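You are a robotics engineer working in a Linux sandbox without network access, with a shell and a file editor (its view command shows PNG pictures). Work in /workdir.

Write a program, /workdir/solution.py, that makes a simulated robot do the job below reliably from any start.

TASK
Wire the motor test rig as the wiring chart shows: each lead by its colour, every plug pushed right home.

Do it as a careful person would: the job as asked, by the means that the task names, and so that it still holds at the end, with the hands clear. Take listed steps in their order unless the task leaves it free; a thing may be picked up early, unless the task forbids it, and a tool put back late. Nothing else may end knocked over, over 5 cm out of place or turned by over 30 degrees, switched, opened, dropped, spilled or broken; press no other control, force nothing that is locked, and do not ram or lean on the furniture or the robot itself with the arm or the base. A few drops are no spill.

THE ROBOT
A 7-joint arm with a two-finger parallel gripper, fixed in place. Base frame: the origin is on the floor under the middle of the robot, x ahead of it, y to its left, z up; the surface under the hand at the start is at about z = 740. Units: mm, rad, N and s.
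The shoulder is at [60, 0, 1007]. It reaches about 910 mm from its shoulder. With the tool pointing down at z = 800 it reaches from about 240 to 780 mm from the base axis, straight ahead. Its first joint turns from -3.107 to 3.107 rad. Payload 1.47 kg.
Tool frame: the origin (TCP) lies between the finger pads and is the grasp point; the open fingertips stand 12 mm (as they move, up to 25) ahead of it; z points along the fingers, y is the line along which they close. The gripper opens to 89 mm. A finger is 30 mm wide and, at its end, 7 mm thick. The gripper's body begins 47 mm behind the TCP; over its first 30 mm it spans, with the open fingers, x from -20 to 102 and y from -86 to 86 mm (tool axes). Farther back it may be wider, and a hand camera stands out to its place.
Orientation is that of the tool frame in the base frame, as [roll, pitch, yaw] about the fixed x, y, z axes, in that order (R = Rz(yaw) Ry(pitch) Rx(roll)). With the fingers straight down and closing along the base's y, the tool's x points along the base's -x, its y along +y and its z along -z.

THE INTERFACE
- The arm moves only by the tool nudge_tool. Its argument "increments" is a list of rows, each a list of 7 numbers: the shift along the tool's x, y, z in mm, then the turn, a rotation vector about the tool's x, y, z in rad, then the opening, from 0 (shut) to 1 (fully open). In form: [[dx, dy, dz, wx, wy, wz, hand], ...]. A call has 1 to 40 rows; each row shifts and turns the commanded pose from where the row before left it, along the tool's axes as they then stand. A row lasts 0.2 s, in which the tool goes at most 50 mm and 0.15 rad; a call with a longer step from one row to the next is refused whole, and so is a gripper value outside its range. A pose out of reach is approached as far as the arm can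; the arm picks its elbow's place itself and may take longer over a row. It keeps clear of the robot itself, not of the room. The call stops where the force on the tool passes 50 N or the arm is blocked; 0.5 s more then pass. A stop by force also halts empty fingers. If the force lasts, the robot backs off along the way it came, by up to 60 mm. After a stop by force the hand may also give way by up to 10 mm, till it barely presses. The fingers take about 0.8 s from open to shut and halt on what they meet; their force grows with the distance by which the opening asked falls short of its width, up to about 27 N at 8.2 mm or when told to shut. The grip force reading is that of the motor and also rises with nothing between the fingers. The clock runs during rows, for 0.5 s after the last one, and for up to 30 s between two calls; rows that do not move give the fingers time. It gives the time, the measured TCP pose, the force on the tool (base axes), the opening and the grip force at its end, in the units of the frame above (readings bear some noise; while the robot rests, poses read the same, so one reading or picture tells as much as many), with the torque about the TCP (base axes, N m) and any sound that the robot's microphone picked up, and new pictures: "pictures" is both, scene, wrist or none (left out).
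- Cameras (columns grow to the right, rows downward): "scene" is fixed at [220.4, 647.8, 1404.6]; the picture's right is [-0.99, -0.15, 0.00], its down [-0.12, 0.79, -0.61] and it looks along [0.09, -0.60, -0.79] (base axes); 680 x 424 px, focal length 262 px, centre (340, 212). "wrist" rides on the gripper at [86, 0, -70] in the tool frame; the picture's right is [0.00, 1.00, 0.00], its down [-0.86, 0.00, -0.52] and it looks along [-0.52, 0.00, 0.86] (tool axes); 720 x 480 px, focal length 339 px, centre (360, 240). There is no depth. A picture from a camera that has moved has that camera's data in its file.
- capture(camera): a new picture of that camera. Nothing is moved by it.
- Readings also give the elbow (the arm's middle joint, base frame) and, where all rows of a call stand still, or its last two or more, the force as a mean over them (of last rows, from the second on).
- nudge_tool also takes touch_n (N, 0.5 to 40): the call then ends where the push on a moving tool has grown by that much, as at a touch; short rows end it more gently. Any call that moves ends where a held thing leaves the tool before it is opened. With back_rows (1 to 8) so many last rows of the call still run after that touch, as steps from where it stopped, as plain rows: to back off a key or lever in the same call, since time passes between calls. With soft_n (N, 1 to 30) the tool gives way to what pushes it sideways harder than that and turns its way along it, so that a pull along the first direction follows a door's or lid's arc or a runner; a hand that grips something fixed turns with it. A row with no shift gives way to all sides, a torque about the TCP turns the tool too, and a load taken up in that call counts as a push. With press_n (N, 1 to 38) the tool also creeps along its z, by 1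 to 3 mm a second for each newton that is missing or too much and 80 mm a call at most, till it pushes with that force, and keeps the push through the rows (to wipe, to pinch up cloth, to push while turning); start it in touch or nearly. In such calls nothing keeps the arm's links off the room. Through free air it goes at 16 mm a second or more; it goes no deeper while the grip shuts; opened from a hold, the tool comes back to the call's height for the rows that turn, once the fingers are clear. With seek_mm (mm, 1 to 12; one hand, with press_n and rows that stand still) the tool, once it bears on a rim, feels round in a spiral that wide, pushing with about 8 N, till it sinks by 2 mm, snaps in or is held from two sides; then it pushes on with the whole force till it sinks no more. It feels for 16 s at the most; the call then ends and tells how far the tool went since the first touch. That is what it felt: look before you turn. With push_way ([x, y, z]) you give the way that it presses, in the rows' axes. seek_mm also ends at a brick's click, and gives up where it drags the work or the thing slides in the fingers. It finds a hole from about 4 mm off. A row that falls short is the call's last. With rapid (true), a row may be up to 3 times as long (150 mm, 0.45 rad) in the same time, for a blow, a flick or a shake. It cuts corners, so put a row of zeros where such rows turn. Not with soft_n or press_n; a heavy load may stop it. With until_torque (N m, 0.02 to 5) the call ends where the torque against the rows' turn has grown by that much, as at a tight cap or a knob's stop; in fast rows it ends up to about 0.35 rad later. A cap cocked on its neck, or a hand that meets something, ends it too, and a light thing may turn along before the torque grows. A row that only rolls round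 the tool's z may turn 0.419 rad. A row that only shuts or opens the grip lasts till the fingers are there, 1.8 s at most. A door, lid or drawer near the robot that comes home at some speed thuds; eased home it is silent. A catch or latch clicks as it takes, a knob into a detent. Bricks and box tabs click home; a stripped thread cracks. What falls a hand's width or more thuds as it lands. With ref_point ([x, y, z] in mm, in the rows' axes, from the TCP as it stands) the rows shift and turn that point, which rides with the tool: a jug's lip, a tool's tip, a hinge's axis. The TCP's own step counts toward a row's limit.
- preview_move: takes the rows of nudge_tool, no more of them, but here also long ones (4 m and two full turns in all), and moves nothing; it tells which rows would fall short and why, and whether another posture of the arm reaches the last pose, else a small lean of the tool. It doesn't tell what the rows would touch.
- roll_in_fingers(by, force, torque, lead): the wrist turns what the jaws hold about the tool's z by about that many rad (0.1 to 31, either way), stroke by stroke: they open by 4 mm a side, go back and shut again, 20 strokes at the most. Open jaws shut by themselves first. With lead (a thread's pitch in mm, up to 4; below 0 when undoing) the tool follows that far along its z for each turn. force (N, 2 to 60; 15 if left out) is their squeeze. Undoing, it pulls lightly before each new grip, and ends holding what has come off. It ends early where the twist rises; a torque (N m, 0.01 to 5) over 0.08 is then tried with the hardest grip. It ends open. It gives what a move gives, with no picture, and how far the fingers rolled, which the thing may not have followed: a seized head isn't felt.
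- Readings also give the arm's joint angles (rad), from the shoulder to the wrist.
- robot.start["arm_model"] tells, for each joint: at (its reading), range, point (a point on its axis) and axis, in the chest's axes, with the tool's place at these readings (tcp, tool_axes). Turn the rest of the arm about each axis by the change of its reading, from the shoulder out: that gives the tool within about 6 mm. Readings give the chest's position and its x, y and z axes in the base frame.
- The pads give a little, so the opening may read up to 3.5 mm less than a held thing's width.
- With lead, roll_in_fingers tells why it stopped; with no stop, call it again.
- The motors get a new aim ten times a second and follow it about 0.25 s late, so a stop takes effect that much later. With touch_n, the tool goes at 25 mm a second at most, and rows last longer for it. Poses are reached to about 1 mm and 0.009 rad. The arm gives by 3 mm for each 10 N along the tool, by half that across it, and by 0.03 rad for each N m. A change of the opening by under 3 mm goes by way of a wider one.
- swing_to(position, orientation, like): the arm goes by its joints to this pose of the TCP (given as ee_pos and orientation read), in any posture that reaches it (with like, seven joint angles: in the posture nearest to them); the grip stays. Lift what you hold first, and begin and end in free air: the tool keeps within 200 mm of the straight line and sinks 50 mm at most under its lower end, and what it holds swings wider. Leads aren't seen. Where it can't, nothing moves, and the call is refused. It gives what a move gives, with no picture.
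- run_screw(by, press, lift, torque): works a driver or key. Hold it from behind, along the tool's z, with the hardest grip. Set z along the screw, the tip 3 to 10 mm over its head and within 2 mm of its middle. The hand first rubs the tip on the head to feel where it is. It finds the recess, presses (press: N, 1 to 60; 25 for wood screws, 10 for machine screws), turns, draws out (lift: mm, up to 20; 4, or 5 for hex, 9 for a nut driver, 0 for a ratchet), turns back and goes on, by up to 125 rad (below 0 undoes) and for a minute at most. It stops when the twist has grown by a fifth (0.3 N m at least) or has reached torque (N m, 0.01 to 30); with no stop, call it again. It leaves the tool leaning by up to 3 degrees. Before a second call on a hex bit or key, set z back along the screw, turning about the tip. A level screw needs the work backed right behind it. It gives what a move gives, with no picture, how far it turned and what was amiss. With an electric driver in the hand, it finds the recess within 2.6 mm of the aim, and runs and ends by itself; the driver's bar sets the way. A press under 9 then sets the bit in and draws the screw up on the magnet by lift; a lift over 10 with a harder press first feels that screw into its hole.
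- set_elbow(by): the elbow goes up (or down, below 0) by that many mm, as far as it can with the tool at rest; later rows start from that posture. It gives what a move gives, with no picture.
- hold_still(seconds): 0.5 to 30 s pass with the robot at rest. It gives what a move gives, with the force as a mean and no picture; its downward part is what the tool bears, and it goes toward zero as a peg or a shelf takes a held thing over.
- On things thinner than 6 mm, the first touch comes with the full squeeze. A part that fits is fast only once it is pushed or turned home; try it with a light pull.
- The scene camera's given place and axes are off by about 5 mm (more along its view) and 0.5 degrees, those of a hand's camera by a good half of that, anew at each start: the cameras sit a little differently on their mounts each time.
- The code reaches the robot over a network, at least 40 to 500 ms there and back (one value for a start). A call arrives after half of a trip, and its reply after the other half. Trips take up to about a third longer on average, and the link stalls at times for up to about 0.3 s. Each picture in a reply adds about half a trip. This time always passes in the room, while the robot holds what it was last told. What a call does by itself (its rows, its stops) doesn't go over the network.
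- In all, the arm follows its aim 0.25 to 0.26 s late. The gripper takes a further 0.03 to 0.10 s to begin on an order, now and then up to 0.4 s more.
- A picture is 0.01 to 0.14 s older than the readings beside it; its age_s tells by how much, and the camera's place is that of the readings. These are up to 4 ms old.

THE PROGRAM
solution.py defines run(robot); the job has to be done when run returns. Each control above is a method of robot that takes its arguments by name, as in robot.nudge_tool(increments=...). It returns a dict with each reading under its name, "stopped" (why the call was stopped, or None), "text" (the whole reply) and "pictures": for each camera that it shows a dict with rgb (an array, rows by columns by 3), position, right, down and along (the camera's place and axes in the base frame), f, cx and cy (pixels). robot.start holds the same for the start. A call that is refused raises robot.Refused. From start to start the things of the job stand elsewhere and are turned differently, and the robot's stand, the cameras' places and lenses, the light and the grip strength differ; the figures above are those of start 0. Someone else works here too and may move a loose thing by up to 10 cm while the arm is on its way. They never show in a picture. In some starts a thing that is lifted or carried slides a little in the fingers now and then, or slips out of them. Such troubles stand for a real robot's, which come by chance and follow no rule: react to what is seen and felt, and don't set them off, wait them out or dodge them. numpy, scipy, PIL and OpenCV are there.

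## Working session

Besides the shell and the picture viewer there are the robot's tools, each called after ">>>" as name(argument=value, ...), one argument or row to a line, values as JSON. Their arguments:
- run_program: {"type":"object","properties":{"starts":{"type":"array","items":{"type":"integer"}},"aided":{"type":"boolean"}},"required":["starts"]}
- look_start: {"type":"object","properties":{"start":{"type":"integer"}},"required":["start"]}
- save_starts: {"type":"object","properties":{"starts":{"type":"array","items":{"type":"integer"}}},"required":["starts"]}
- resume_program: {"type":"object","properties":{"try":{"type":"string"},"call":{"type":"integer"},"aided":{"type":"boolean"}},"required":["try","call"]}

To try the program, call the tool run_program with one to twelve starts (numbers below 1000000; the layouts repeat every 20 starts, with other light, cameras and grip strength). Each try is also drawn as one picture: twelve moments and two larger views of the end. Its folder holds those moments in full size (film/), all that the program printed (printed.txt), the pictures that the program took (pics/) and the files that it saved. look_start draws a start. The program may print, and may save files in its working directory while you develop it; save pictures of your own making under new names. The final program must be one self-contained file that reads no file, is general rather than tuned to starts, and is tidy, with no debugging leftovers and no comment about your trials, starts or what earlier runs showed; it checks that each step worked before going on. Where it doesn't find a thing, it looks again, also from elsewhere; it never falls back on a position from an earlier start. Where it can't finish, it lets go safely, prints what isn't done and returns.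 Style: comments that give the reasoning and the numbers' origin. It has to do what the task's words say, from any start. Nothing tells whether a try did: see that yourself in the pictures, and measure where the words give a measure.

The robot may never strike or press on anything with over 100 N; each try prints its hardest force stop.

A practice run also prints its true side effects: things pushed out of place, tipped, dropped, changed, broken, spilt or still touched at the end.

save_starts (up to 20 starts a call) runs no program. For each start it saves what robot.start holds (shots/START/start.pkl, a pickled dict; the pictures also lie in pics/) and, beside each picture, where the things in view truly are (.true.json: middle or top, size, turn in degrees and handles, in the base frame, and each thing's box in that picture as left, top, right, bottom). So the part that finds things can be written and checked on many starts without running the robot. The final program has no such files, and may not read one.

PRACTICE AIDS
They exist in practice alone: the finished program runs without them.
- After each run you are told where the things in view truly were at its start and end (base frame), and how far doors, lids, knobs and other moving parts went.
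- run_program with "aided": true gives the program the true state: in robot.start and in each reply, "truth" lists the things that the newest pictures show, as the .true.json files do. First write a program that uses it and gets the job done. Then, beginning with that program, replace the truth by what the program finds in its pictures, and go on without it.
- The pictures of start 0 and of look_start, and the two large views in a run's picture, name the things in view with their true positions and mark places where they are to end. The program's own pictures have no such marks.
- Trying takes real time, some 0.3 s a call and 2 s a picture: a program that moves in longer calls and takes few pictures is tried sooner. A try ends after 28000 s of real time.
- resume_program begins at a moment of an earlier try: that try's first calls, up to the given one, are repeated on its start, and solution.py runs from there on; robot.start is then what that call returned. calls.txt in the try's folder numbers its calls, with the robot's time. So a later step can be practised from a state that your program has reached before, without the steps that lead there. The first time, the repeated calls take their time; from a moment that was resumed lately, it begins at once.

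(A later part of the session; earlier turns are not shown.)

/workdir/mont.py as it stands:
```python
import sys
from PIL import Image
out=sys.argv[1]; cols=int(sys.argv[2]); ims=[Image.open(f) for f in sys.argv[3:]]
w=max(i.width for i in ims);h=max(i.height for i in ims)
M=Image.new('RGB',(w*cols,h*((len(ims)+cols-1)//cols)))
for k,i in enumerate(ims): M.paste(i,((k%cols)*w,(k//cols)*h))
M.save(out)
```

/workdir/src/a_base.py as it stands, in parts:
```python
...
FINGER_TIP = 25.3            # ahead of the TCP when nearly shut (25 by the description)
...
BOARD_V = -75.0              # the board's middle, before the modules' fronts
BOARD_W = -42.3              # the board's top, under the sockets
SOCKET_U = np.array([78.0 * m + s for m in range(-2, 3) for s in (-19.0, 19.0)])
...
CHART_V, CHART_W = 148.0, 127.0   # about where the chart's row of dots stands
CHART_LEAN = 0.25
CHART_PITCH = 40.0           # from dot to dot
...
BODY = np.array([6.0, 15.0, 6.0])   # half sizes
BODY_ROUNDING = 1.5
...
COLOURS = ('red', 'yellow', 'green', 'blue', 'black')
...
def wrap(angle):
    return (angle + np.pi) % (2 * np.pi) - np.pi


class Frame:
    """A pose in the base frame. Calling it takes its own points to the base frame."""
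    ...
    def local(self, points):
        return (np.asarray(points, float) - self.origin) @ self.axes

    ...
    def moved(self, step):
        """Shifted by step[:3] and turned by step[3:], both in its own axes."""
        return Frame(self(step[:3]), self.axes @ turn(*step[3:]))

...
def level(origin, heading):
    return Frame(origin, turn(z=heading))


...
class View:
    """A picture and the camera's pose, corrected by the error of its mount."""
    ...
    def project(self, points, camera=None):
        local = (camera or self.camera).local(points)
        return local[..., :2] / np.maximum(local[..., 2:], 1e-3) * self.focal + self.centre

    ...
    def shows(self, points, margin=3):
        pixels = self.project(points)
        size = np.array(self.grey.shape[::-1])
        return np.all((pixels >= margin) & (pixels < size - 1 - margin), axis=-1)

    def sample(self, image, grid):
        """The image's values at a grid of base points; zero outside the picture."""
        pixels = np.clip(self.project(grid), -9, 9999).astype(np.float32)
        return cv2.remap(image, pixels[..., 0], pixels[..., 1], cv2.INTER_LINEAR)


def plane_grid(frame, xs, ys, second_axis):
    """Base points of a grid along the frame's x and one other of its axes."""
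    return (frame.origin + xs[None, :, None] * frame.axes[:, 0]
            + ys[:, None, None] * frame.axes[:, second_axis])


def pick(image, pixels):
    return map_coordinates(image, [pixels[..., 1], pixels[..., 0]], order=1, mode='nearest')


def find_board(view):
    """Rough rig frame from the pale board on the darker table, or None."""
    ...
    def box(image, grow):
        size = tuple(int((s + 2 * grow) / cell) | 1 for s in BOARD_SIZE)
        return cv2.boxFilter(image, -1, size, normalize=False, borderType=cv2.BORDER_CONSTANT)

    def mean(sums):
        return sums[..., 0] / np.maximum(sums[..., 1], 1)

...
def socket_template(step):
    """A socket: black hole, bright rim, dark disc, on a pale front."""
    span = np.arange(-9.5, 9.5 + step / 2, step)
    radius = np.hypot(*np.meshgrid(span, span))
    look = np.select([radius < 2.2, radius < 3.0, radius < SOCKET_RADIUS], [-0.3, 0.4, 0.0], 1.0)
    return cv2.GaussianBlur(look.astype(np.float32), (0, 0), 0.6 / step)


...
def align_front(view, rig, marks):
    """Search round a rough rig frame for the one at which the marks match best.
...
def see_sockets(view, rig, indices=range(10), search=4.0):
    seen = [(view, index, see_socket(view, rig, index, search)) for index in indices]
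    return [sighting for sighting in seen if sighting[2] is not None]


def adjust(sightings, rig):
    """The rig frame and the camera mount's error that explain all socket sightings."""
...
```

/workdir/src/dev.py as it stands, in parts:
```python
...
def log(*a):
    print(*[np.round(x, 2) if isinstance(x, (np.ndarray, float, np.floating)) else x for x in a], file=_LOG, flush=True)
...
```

```bash
cd /workdir; cat > src/b_plug.py <<'E'


def balance_of(view, rig):
    """Factors per channel that give the board one standard colour, whatever the light."""
    board = rig.moved([0, BOARD_V, BOARD_W, 0, 0, 0])
    grid = plane_grid(board, np.arange(-300.0, 300, 6), np.arange(-120.0, 50, 6), 1)
    colours = view.sample(view.rgb, grid)[view.shows(grid)]
    return (np.array([170.0, 130.0, 82.0]) / np.median(colours, axis=0)).astype(np.float32)


def has_colour(rgb, colour):
    """Which of these balanced pixels have a lead's colour.

    Log ratios don't change with shade. As (red/green, green/blue) they are about:
    board (0.3, 0.4), red (1.1, 0.2), yellow (0.3, 1.5), green (-0.7, 0.7),
    blue (-0.4, -0.5), black (0.15, 0.2). The limits lie half way between.
    """
    logs = np.log(rgb + 8)
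    warm, sunny = logs[..., 0] - logs[..., 1], logs[..., 1] - logs[..., 2]
    if colour == 'red':
        return warm > 0.7
    if colour == 'yellow':
        return (sunny > 0.95) & (warm > -0.1) & (warm < 0.6)
    if colour == 'green':
        return (warm < -0.25) & (sunny > 0.3)
    if colour == 'blue':
        return (warm < 0.0) & (sunny < -0.22)
    return ((rgb.max(axis=-1) < 90) & (rgb[..., 0] - rgb[..., 2] < 26)
            & (warm > -0.2) & (warm < 0.4) & (sunny > -0.2))


def read_chart(view, rig, balance):
    """{colour: (left socket, right socket)} from the chart's row of ten dots, or None.

    The chart draws the modules and their sockets in the rig's own order, and each
    dot has the colour of the lead that goes there.
    """
    sheet = rig.moved([0, CHART_V, CHART_W, -CHART_LEAN, 0, 0])
    us, ws = np.arange(-340.0, 341.0), np.arange(-90.0, 91.0)
    flat = view.sample(view.rgb * balance, plane_grid(sheet, us, ws, 2))
    radius = np.hypot(*np.mgrid[-13:14, -13:14])

    def mean_over(image, where):
        return cv2.filter2D(image, -1, (where / where.sum()).astype(np.float32))

    # A dot (radius 8) is of one colour inside and unlike the paper round it.
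    inside = mean_over(flat, radius < 5)
    spread = np.sqrt(np.maximum(mean_over(flat ** 2, radius < 5) - inside ** 2, 0).sum(axis=2))
    contrast = np.linalg.norm(inside - mean_over(flat, (radius > 10.5) & (radius < 13)), axis=2)
    dot = np.clip(contrast - 2.5 * spread, 0, 70)
    places = np.arange(10) - 4.5
    rows, cols = np.mgrid[20:len(ws) - 20, 215:len(us) - 215]
    best, dots = 0.0, None
    for pitch in CHART_PITCH * np.arange(0.86, 1.14, 0.01):
        for slope in np.arange(-0.08, 0.081, 0.02):
            across = np.round(places * pitch).astype(int)
            rise = np.round(places * pitch * slope).astype(int)
            total = sum(dot[rows + r, cols + c] for r, c in zip(rise, across))
            at = np.unravel_index(total.argmax(), total.shape)
            if total[at] > best:
                best, dots = total[at], (rows[at] + rise, cols[at] + across)
    if dots is None or dot[dots].min() < 10:
        return None
    chart = {colour: tuple(map(int, np.flatnonzero(has_colour(inside[dots], colour))))
             for colour in COLOURS}
    if any(len(ends) != 2 for ends in chart.values()) or len(set(sum(chart.values(), ()))) != 10:
        return None
    return chart


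def hand_mask(view, tool, opening):
    """Pixels that the fingers and their links may cover, with 2 mm to spare."""
    mask = np.zeros(view.grey.shape, np.uint8)
    gap = opening / 2
    for side in (-1, 1):
        for part in ([(gap - 2, FINGER_TIP + 2), (gap + 11, FINGER_TIP + 2), (gap + 18, -20), (gap - 2, -20)],
                     [(gap - 2, -8), (gap + 22, -8), (gap + 45, -47), (gap - 2, -47)]):
            points = [(x, side * y, z) for x in (-20, 19) for y, z in part]
            pixels = np.round(view.project(tool(points))).astype(np.int32)
            cv2.fillConvexPoly(mask, cv2.convexHull(pixels), 1)
    return mask > 0


def body_outline(view, plug):
    """Points (plug frame) along the body's outline in the picture, with outward normals.

    A rounded box is a smaller box grown by the rounding, so the points lie on that
    smaller box. Those behind the boot and cable are left out.
    """
    signs = np.array([[x, y, z] for x in (-1, 1) for y in (-1, 1) for z in (-1, 1)])
    corners = signs * (BODY - BODY_ROUNDING)
    pixels = view.project(plug(corners))
    hull = cv2.convexHull(pixels.astype(np.float32), returnPoints=False).ravel()
    points, normals = [], []
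    for a, b in zip(hull, np.roll(hull, -1)):
        along = pixels[b] - pixels[a]
        normal = np.array([along[1], -along[0]]) / max(np.linalg.norm(along), 1e-6)
        normal *= np.sign(normal @ (pixels[a] - pixels.mean(axis=0)))
        count = int(np.linalg.norm(along) / view.scale(plug.origin) / 1.2)
        for share in (np.arange(count) + 0.5) / max(count, 1):
            points.append(corners[a] + share * (corners[b] - corners[a]))
            normals.append(normal)
    points, normals = np.array(points), np.array(normals)
    tail = view.project(plug([[0, y, 0] for y in np.arange(-BODY[1], -40, -1.0)]))
    edge = view.project(plug(points)) + normals * BODY_ROUNDING * view.scale(plug.origin)
    clear = np.linalg.norm(edge[:, None] - tail, axis=2).min(axis=1) > 4.5 * view.scale(plug.origin)
    return points[clear], normals[clear]


def body_edges(view, mask, plug, reach):
    """Where the outline truly runs: the sharpest step out of the plug's colour near each point."""
    points, normals = body_outline(view, plug)
    scale = view.scale(plug.origin)
    offsets = np.arange(-reach * scale - 2, reach * scale + 2.1, 0.5)
    lines = ((view.project(plug(points)) + normals * BODY_ROUNDING * scale)[:, None]
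             + normals[:, None] * offsets[:, None])
    colours = np.stack([pick(view.rgb[..., channel], lines) for channel in range(3)], axis=-1)
    step = np.linalg.norm(gaussian_filter1d(colours, 1.5, axis=1, order=1), axis=2)
    within = pick(mask, lines)
    strength = step[:, 4:-4] * np.maximum(within[:, :-8] - within[:, 8:], 0)
    at = strength.argmax(axis=1) + 4
    near = np.abs(np.arange(len(offsets)) - at[:, None]) <= 3
    weight = near * step ** 2 + 1e-9
    pixels = (weight[..., None] * lines).sum(axis=1) / weight.sum(axis=1, keepdims=True)
    found = (strength.max(axis=1) > 1.0) & view.shows(plug(points), 8)
    return points[found], normals[found], pixels[found], len(points)


def fit_plug(sights, plug, freedom):
    """Fit a plug's pose to its outline in one or more (view, colour mask).

    freedom says how far each of the pose's six numbers may be off (0 holds it).
    Returns the pose and the share of the outline that lies on a real edge.
    """
    freedom = np.array(freedom, float)
    start, x = plug, np.zeros(6)
    for reach in (4.0, 2.5, 1.5):
        edges = [(view, *body_edges(view, mask, plug, reach)) for view, mask in sights]
        if sum(len(edge[1]) for edge in edges) < 12:
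            return plug, 0.0

        def misfit(x):
            pose = start.moved(x * freedom)
            gaps = [((view.project(pose(points)) - pixels) * normals).sum(axis=1)
                    / view.scale(pose.origin) + BODY_ROUNDING
                    for view, points, normals, pixels, _ in edges]
            return np.concatenate(gaps + [0.3 * x])

        fit = least_squares(misfit, x, loss='cauchy', f_scale=0.4, diff_step=None, max_nfev=30)
        x = fit.x
        plug = start.moved(x * freedom)
    return plug, np.sum(np.abs(fit.fun[:-6]) < 0.7) / sum(edge[4] for edge in edges)


def tail_evidence(view, mask, plug):
    """Near 1 where the lead's colour goes on behind the body and not before it."""
    axis = np.array([[0, y, 0] for y in np.arange(22.0, 32.0)])
    return (pick(mask, view.project(plug(-axis))).mean()
            - pick(mask, view.project(plug(axis))).mean())


def lying_plugs(view, mask, rig):
    """Poses of the plugs of the mask's colour that lie on the board, the clearest first."""
    cell = 1.5
    floor = rig.moved([0, 0, BOARD_W + BODY[2], 0, 0, 0])
    us, vs = np.arange(-460, 460, cell), np.arange(-330, 110, cell)
    top = view.sample(mask, plane_grid(floor, us, vs, 1))
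    top[np.ix_(vs > -2, np.abs(us) < SOCKET_U[-1] + 60)] = 0      # the modules
    span = np.arange(-22, 23) * cell
    headings = np.radians(np.arange(0, 360, 15))
    scores = []
    for heading in headings:
        x = span[None, :] * np.cos(heading) + span[:, None] * np.sin(heading)
        y = span[:, None] * np.cos(heading) - span[None, :] * np.sin(heading)
        body = (np.abs(x) < 5.5) & (np.abs(y) < 14)
        tail = (np.abs(x) < 2) & (y < -15) & (y > -31)
        beside = (np.abs(x) < 15) & (np.abs(y) < 27) & ((np.abs(x) > 9.5) | (y > 20))
        kernel = 0.8 * body / body.sum() + 0.2 * tail / tail.sum() - beside / beside.sum()
        scores.append(cv2.filter2D(top, -1, kernel.astype(np.float32)))
    score, best_heading = np.max(scores, axis=0), np.argmax(scores, axis=0)
    plugs = []
    for _ in range(6):
        row, col = np.unravel_index(score.argmax(), score.shape)
        if score[row, col] < 0.55:       # a bare cable scores about 0.5
            break
        heading = headings[best_heading[row, col]]
        cv2.circle(score, (int(col), int(row)), int(11 / cell), 0, -1)
        guess = floor.moved([us[col], vs[row], 0, 0, 0, heading])
        plug, quality = fit_plug([(view, mask)], guess, [4, 4, 0, 0, 0, 0.3])
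        evidence = tail_evidence(view, mask, plug)
        if evidence < 0:
            plug = plug.moved([0, 0, 0, 0, 0, np.pi])
        if quality > 0.45 and all(np.linalg.norm(plug.origin - p.origin) > 10 for _, p in plugs):
            plugs.append((quality + 0.3 * abs(evidence), plug))
    return [plug for _, plug in sorted(plugs, key=lambda entry: -entry[0])]
E
cat > tl.py <<'E'
import pickle,glob,cv2,numpy as np,re
np.set_printoptions(suppress=True,linewidth=200,precision=2)
def load(d):
    C=pickle.load(open(d+'/calls.pkl','rb'))
    for n,kw,r in C:
        for p in r['pictures'].values(): p['rgb']=cv2.imdecode(p['rgb'],1)
    return C
E
cat src/a_base.py src/b_plug.py > lib.py; cat > an6.py <<'E'
from tl import *;from lib import *;import time
for s in (2,10,53):
    C=load(f'runs/008_start{s}')
    V=lambda i,m=np.zeros(6):View(C[i][2]['pictures']['wrist'],m)
    rig=find_board(V(2));rig,sc=align_front(V(4),rig,[(socket_template(1.),u,0) for u in SOCKET_U])
    S=sum([see_sockets(V(i),rig,search=6) for i in (4,5,6,7,8)],[]);rig,m,rms=adjust(S,rig)
    bal=balance_of(V(2,m),rig);t=time.time();print(bal,read_chart(V(3,m),rig,bal),time.time()-t)
    T=[x for x in C[9][2]['truth'] if 'plug' in x['name']]
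    ims=[]
    for i in (7,9,12,13,16,17):
        v=V(i,m);r=C[i][2];tool=Frame(r['ee_pos'],Rotation.from_euler('xyz',r['orientation']).as_matrix());hm=hand_mask(v,tool,r['gripper_width'])
        im=v.rgb.astype(np.uint8).copy();im[hm]=im[hm]//2+np.uint8([0,0,100]);out=[];t=time.time()
        for c in COLOURS:
            mask=(has_colour(v.rgb*bal,c)&~hm).astype(np.float32)
            for p in lying_plugs(v,mask,rig):
                tt=min(T,key=lambda x:np.linalg.norm(x['centre']-p.origin))
                q=fit_plug([(v,mask)],p,[4,4,0,0,0,.3])[1]
                out.append(f"{c[:3]}{(p.local(tt['centre'])[:2]).round(1)} {np.degrees(wrap(p.heading-rig.heading)):.0f} q{q:.2f}")
                for x in v.project(p([[0,y,0] for y in (0,27)])): cv2.circle(im,tuple(x.round().astype(int)),2,(255,255,255),-1)
        print(s,i,round(time.time()-t,1),*out);ims.append(im)
    cv2.imwrite(f'/tmp/p{s}.png',np.vstack([np.hstack(ims[k:k+2]) for k in (0,2,4)])[...,::-1])
E
python3 an6.py
```

```text
[0.99 1.01 1.06] {'red': (1, 2), 'yellow': (0, 4), 'green': (5, 8), 'blue': (7, 9), 'black': (3, 6)} 0.8270933628082275
2 7 7.3 red[-0.4  3.9] -0 q0.91 gre[-0.7  1.4] -1 q0.53 gre[-0.3 12.4] 2 q0.48 blu[-1.5  1.3] -2 q0.57 bla[-0.6  3.2] 0 q0.86 bla[-0.   0.6] -1 q0.75
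2 9 7.3 red[-0.   3.2] 1 q0.88 red[-0.5  3.3] 1 q0.87 yel[-0.5  2.6] 0 q0.84 yel[-0.1  2.5] 0 q0.75 gre[-0.6  3.8] -0 q0.84 gre[-0.8  2.8] -1 q0.85 blu[-0.9  3.8] 0 q0.85 blu[-0.6  3.3] 0 q0.84 bla[-0.7  2.9] -1 q0.90 bla[0.  2.9] 1 q0.90
2 12 6.9 gre[-0.6  2.8] 1 q0.88 gre[-0.2  3.5] 1 q0.78 blu[-0.5  2.9] -0 q0.88 blu[-0.7  3.5] -1 q0.63 bla[0.3 2.7] 0 q0.86 bla[-0.1  2.7] 1 q0.85
2 13 6.6 gre[-0.2  3.5] 1 q0.87 gre[-0.5  0.6] 1 q0.75 blu[-0.5  3.8] 0 q0.94 blu[-0.2  3.2] -0 q0.67 blu[-0.5 -9.3] 0 q0.59
2 16 7.3 red[-0.5  3.7] -0 q0.86 red[-0.   3.8] -0 q0.67 yel[0.1 2.9] 2 q0.70 yel[-0.1  2.9] 4 q0.59 bla[-0.2  3.1] 0 q0.87 bla[-0.6  3.2] 0 q0.85
2 17 6.4 red[-0.7  3.8] -0 q0.87 red[-0.1  1.4] -0 q0.76 yel[-0.5  2.8] 0 q0.94 yel[0.1 2.8] 2 q0.81 yel[-0.5 -7.6] 0 q0.65
[1.   1.03 1.08] {'red': (1, 2), 'yellow': (0, 4), 'green': (5, 8), 'blue': (7, 9), 'black': (3, 6)} 0.806077241897583
10 7 6.7 red[-0.2  3.1] -0 q0.92 red[-0.1  3.4] 0 q0.68 bla[-0.2  3.7] -1 q0.88 bla[-0.4  3.3] -0 q0.89
10 9 7.0 red[-0.1  3.3] 0 q0.88 red[-0.1  2.9] 0 q0.87 yel[-0.2  3.2] -0 q0.86 yel[-0.3  3.8] 0 q0.84 gre[-0.3  2.6] -0 q0.89 gre[-0.3  2.4] 0 q0.88 gre[-0.3 -9. ] 0 q0.84 blu[-0.5  2.6] 0 q0.88 blu[-0.4  3. ] 0 q0.87 bla[-0.1  3.5] 0 q0.92 bla[-0.3  3.1] -0 q0.92
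10 12 6.7 gre[0.  3.1] 1 q0.86 gre[0.1 2.7] 1 q0.72 blu[-0.3  3.2] -2 q0.72 blu[-0.1  0.8] -0 q0.77 bla[0.1 3.8] 0 q0.89 bla[0.1 1.1] 0 q0.77
10 13 6.6 gre[0.1 3.2] 0 q0.87 gre[-0.2  0.7] 1 q0.89 blu[-0.3  3.4] -0 q0.96 blu[-0.4  3.1] -0 q0.87
10 16 6.8 red[-0.2  2.7] 0 q0.86 red[-0.3  3.1] -1 q0.69 yel[-0.2  3. ] 1 q0.86 yel[-0.4  3.6] 1 q0.52 bla[-0.3  3.4] 0 q0.89 bla[-0.3  3.1] 0 q0.86
10 17 6.4 red[-0.2  2.9] 0 q0.87 red[-0.3  2.6] 0 q0.87 red[ -0.3 -11.7] 0 q0.31 yel[-0.2  3.1] 0 q0.96 yel[-0.   2.5] 1 q0.89 yel[-0.2 -7.1] 0 q0.71
[1.14 1.14 1.09] {'red': (1, 2), 'yellow': (0, 4), 'green': (5, 8), 'blue': (7, 9), 'black': (3, 6)} 0.7905237674713135
53 7 6.5 red[0.2 3.8] 0 q0.91 red[0.2 3. ] 0 q0.52 bla[0.5 0.6] -2 q0.68 bla[-0.2  3.4] 1 q0.58
53 9 7.5 red[0.3 4.1] 1 q0.89 red[0.  3.5] 1 q0.84 yel[0.5 3.5] 1 q0.82 yel[1.  0.7] 1 q0.72 gre[0.1 4. ] -1 q0.72 gre[0.1 3.4] -2 q0.76 blu[0.1 3.6] 1 q0.85 blu[0.6 1.4] 1 q0.69 bla[1.  3.6] 2 q0.85 bla[0.3 3.5] -2 q0.69
53 12 7.0 gre[0.2 3.3] 1 q0.88 gre[0.5 4. ] 2 q0.83 blu[0.2 3.3] -1 q0.84 blu[0.6 3.3] -1 q0.63 bla[1.1 3.2] 0 q0.86 bla[0.6 3.2] 1 q0.85
53 13 6.8 gre[0.9 3.3] 1 q0.85 gre[0.8 2.9] -0 q0.87 gre[  0.7 -11.4] 0 q0.52 blu[1.  2.9] 0 q0.96 blu[0.3 3. ] -0 q0.76
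53 16 6.7 red[0.3 3.8] -0 q0.84 red[0.  3.1] -1 q0.50 yel[0.8 3.1] 1 q0.82 yel[0.2 3.1] 2 q0.67 bla[0.6 3. ] 1 q0.85 bla[0.1 3.2] 1 q0.83
53 17 6.2 red[-0.2  3.5] 0 q0.85 red[-0.3  0.2] -0 q0.75 red[ -0.2 -10. ] 1 q0.54 yel[0.2 2.7] 0 q0.90 yel[0.7 2.8] 1 q0.83
```

View /tmp/p2.png

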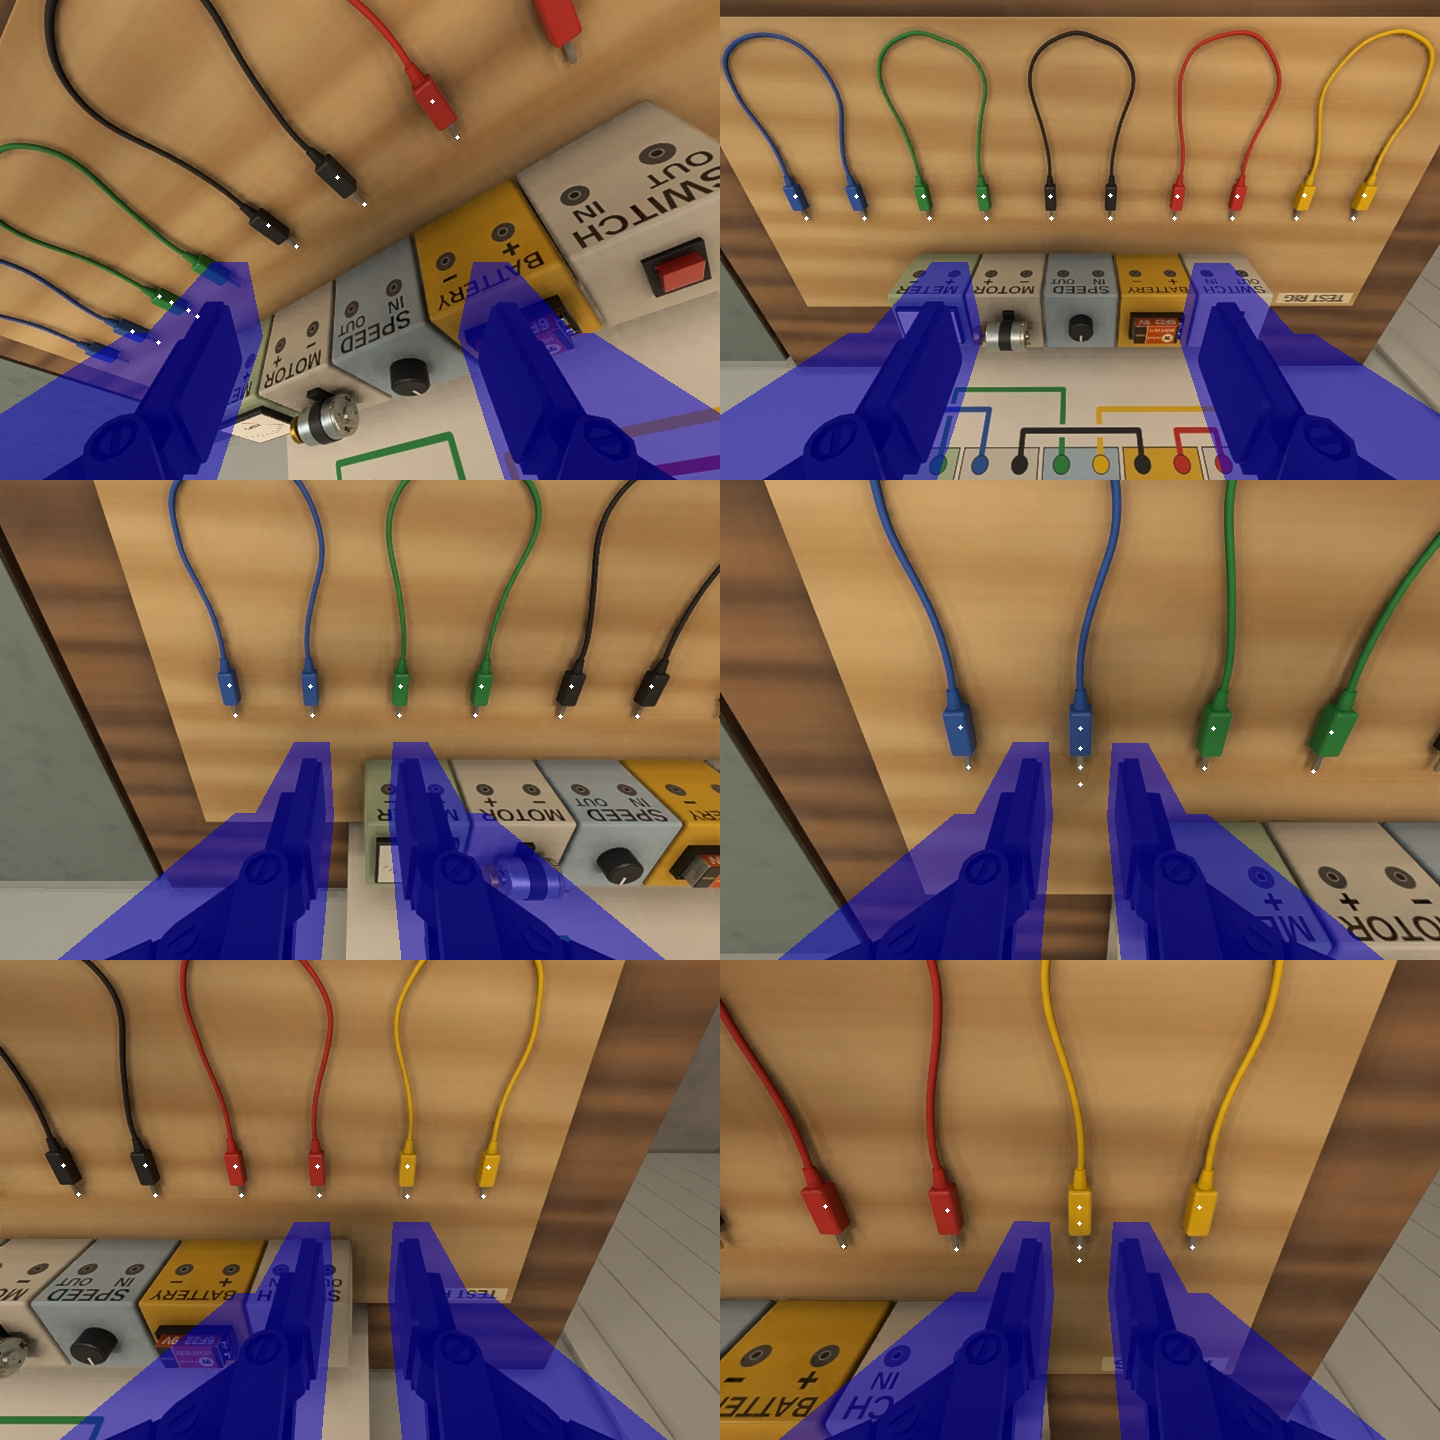

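```bash
cd /workdir; cat > an7.py <<'E'
from tl import *;import lib;from lib import *;import time
for s in (2,10,53):
    C=load(f'runs/008_start{s}')
    V=lambda i,m=np.zeros(6):View(C[i][2]['pictures']['wrist'],m)
    rig=find_board(V(2));rig,sc=align_front(V(4),rig,[(socket_template(1.),u,0) for u in SOCKET_U])
    S=sum([see_sockets(V(i),rig,search=6) for i in (4,5,6,7,8)],[]);rig,m,rms=adjust(S,rig)
    bal=balance_of(V(2,m),rig)
    T=[x for x in C[9][2]['truth'] if 'plug' in x['name']]
    for x in T:
        c=x['name'].split()[0];p=level(x['centre'],rig.heading).moved([0,-2,0,0,0,0])
        sights=[]
        for i in (5,6,7,8,9,12,13,16,17):
            v=V(i,m);px=v.project(p.origin)
            if v.shows(p.origin,50) and px[1]<250: sights.append((v,has_colour(v.rgb*bal,c).astype(np.float32)))
        if len(sights)<3: continue
        lib.BODY=np.array([6,14.,6]);lib.BODY_ROUNDING=1.5
        y=np.zeros(9)
        for reach in (4,2,1.5):
            pp=p.moved(y[:6]);E=[(v,*body_edges(v,k,pp,reach)) for v,k in sights]
            def mis(y):
                pose=p.moved(y[:6]);sc=(np.array([6+y[6],14+y[7],6+y[6]])-1.5-y[8])/(np.array([6,14,6])-1.5)
                return np.concatenate([((v.project(pose(pt*sc))-px)*n).sum(1)/v.scale(pose.origin)+1.5+y[8] for v,pt,n,px,_ in E])
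            f=least_squares(mis,y,loss='cauchy',f_scale=.3);y=f.x
        pp=p.moved(y[:6])
        print(s,c,len(sights),'rig',rig.local(pp.origin),'z',pp.origin[2].round(2),'tr',pp.local(x['centre']),np.degrees(y[3:6]),'dims',6+y[6:7],14+y[7:8],1.5+y[8:],np.median(abs(f.fun)).round(2))
        if c in('yellow','blue'):
            v=sights[-1][0]
            if v.scale(pp.origin)>1.8 and abs(v.project(pp.origin)[0]-360)<20:
                ys=np.arange(-34,32,1.);print((pick(v.rgb[...,2],v.project(pp([[0,a,0] for a in ys[-20:]])))).round(),ys[-20:])
                g=v.sample(v.rgb,plane_grid(pp,np.arange(-15,15,.1),np.arange(-40,40,.1),1)).astype(np.uint8)
                g[::50,:20]=255;cv2.imwrite(f'/tmp/g{s}{c}.png',g[...,::-1])
E
python3 an7.py; python3 mont.py /tmp/a.png 6 /tmp/g*.png
```

```text
2 red 5 rig [-166.85  -74.14  -36.05] z 758.96 tr [-0.04  2.53 -0.96] [0.08 0.7  0.09] dims [5.59] [13.51] [0.71] 0.1
2 red 7 rig [-102.87  -74.1   -36.01] z 759.0 tr [-0.38  2.55 -1.01] [0.18 0.41 0.11] dims [5.64] [13.58] [0.89] 0.1
2 yellow 3 rig [-302.22  -73.46  -36.8 ] z 758.21 tr [ 0.27  0.99 -0.2 ] [-0.48  0.39  0.73] dims [5.32] [13.2] [-0.15] 0.08
2 yellow 3 rig [-238.05  -73.4   -36.62] z 758.39 tr [-0.22  1.02 -0.39] [-0.71  4.77  0.84] dims [5.58] [13.12] [0.33] 0.1
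[19. 19. 20. 21. 28. 46. 58. 69. 72. 70. 74. 79. 78. 76. 74. 71. 61. 51. 48. 46.] [12. 13. 14. 15. 16. 17. 18. 19. 20. 21. 22. 23. 24. 25. 26. 27. 28. 29. 30. 31.]
2 green 6 rig [103.11 -73.74 -36.24] z 758.76 tr [-0.61  1.71 -0.76] [ 0.04 -0.59  0.09] dims [5.58] [13.48] [0.72] 0.1
2 green 5 rig [167.11 -73.91 -36.23] z 758.78 tr [-0.25  2.66 -0.78] [0.08 0.1  0.16] dims [5.63] [13.54] [0.81] 0.16
2 blue 3 rig [238.24 -73.87 -35.92] z 759.09 tr [-0.74  2.7  -1.03] [-0.73 -2.22 -0.31] dims [5.76] [13.66] [1.16] 0.1
[102. 101. 100.  99.  96.  86.  94.  88.  85.  84.  86.  93.  95.  94.  93.  89.  81.  64.  52.  51.] [12. 13. 14. 15. 16. 17. 18. 19. 20. 21. 22. 23. 24. 25. 26. 27. 28. 29. 30. 31.]
2 blue 3 rig [302.12 -73.9  -35.84] z 759.17 tr [-0.21  2.1  -1.15] [-0.69  1.07 -0.49] dims [5.41] [13.45] [0.4] 0.09
2 black 7 rig [-31.92 -73.93 -36.06] z 758.95 tr [ 0.06  1.76 -0.94] [-0.09 -1.11 -0.04] dims [5.54] [13.48] [0.65] 0.12
2 black 7 rig [ 32.16 -73.97 -36.06] z 758.95 tr [-0.39  1.87 -0.94] [-0.17 -1.37  0.  ] dims [5.56] [13.51] [0.74] 0.11
10 red 5 rig [-166.93  -74.05  -36.07] z 758.9 tr [-0.18  2.19 -0.9 ] [ 0.05 -0.51  0.07] dims [5.71] [13.65] [0.9] 0.12
10 red 7 rig [-102.97  -73.94  -36.07] z 758.9 tr [-0.14  1.72 -0.9 ] [ 0.1  -0.27  0.15] dims [5.77] [13.66] [1.17] 0.1
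10 yellow 3 rig [-301.85  -73.64  -36.29] z 758.68 tr [-0.23  1.53 -0.65] [-1.2   0.    1.07] dims [5.52] [13.26] [0.2] 0.12
10 green 6 rig [103.04 -74.15 -36.05] z 758.92 tr [-0.15  1.82 -0.91] [-0.13 -0.73  0.13] dims [5.75] [13.62] [1.09] 0.1
10 green 5 rig [167.04 -74.15 -36.14] z 758.83 tr [-0.13  1.47 -0.83] [0.08 0.   0.31] dims [5.72] [13.54] [0.93] 0.14
10 blue 3 rig [238.27 -73.93 -36.34] z 758.63 tr [-0.42  1.86 -0.57] [-1.07 -3.33 -0.45] dims [5.74] [13.54] [0.78] 0.1
[91. 91. 90. 89. 86. 69. 92. 81. 82. 82. 81. 91. 89. 93. 93. 93. 91. 59. 47. 49.] [12. 13. 14. 15. 16. 17. 18. 19. 20. 21. 22. 23. 24. 25. 26. 27. 28. 29. 30. 31.]
10 blue 3 rig [301.98 -74.2  -35.93] z 759.04 tr [-0.08  1.8  -1.  ] [-1.32  1.25 -0.64] dims [5.49] [13.52] [0.3] 0.12
10 black 7 rig [-32.01 -74.02 -36.08] z 758.88 tr [-0.09  2.42 -0.88] [-0.06 -0.45  0.01] dims [5.61] [13.52] [0.7] 0.07
10 black 7 rig [ 32.03 -74.07 -36.05] z 758.92 tr [-0.13  2.12 -0.91] [-0.28 -0.11  0.06] dims [5.61] [13.55] [0.72] 0.14
53 red 4 rig [-166.44  -74.44  -35.48] z 759.33 tr [-0.52  2.17 -1.31] [-0.06 -1.7   0.17] dims [4.86] [12.99] [-1.04] 0.1
53 red 6 rig [-102.96  -74.18  -35.98] z 758.83 tr [ 0.41  2.68 -0.81] [-0.09  1.32  0.21] dims [5.55] [13.51] [0.72] 0.08
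53 green 6 rig [102.99 -74.   -35.92] z 758.89 tr [ 0.2   2.   -0.87] [-0.41 -0.38  0.05] dims [5.33] [13.26] [0.11] 0.11
53 green 4 rig [167.05 -73.95 -36.02] z 758.79 tr [ 0.47  2.72 -0.79] [-0.33 -1.54  0.09] dims [5.42] [13.39] [0.35] 0.08
53 blue 3 rig [238.02 -74.22 -35.72] z 759.09 tr [ 1.03  2.32 -1.05] [0.5  3.64 0.78] dims [5.58] [13.6] [1.05] 0.1
[113. 111. 111. 109. 105.  95.  89.  81.  77.  77.  76.  78.  82.  84.  86.  86.  80.  63.  54.  53.] [12. 13. 14. 15. 16. 17. 18. 19. 20. 21. 22. 23. 24. 25. 26. 27. 28. 29. 30. 31.]
53 blue 3 rig [302.21 -73.95 -35.99] z 758.82 tr [ 0.35  2.16 -0.76] [-1.69 -0.36 -0.63] dims [5.55] [13.57] [0.87] 0.09
53 black 7 rig [-31.98 -74.13 -36.  ] z 758.81 tr [ 0.81  1.99 -0.81] [-0.34 -0.95  0.16] dims [5.47] [13.42] [0.59] 0.06
53 black 7 rig [ 32.12 -74.09 -35.99] z 758.82 tr [ 0.35  2.02 -0.81] [-0.41 -0.81  0.18] dims [5.48] [13.47] [0.66] 0.1
```

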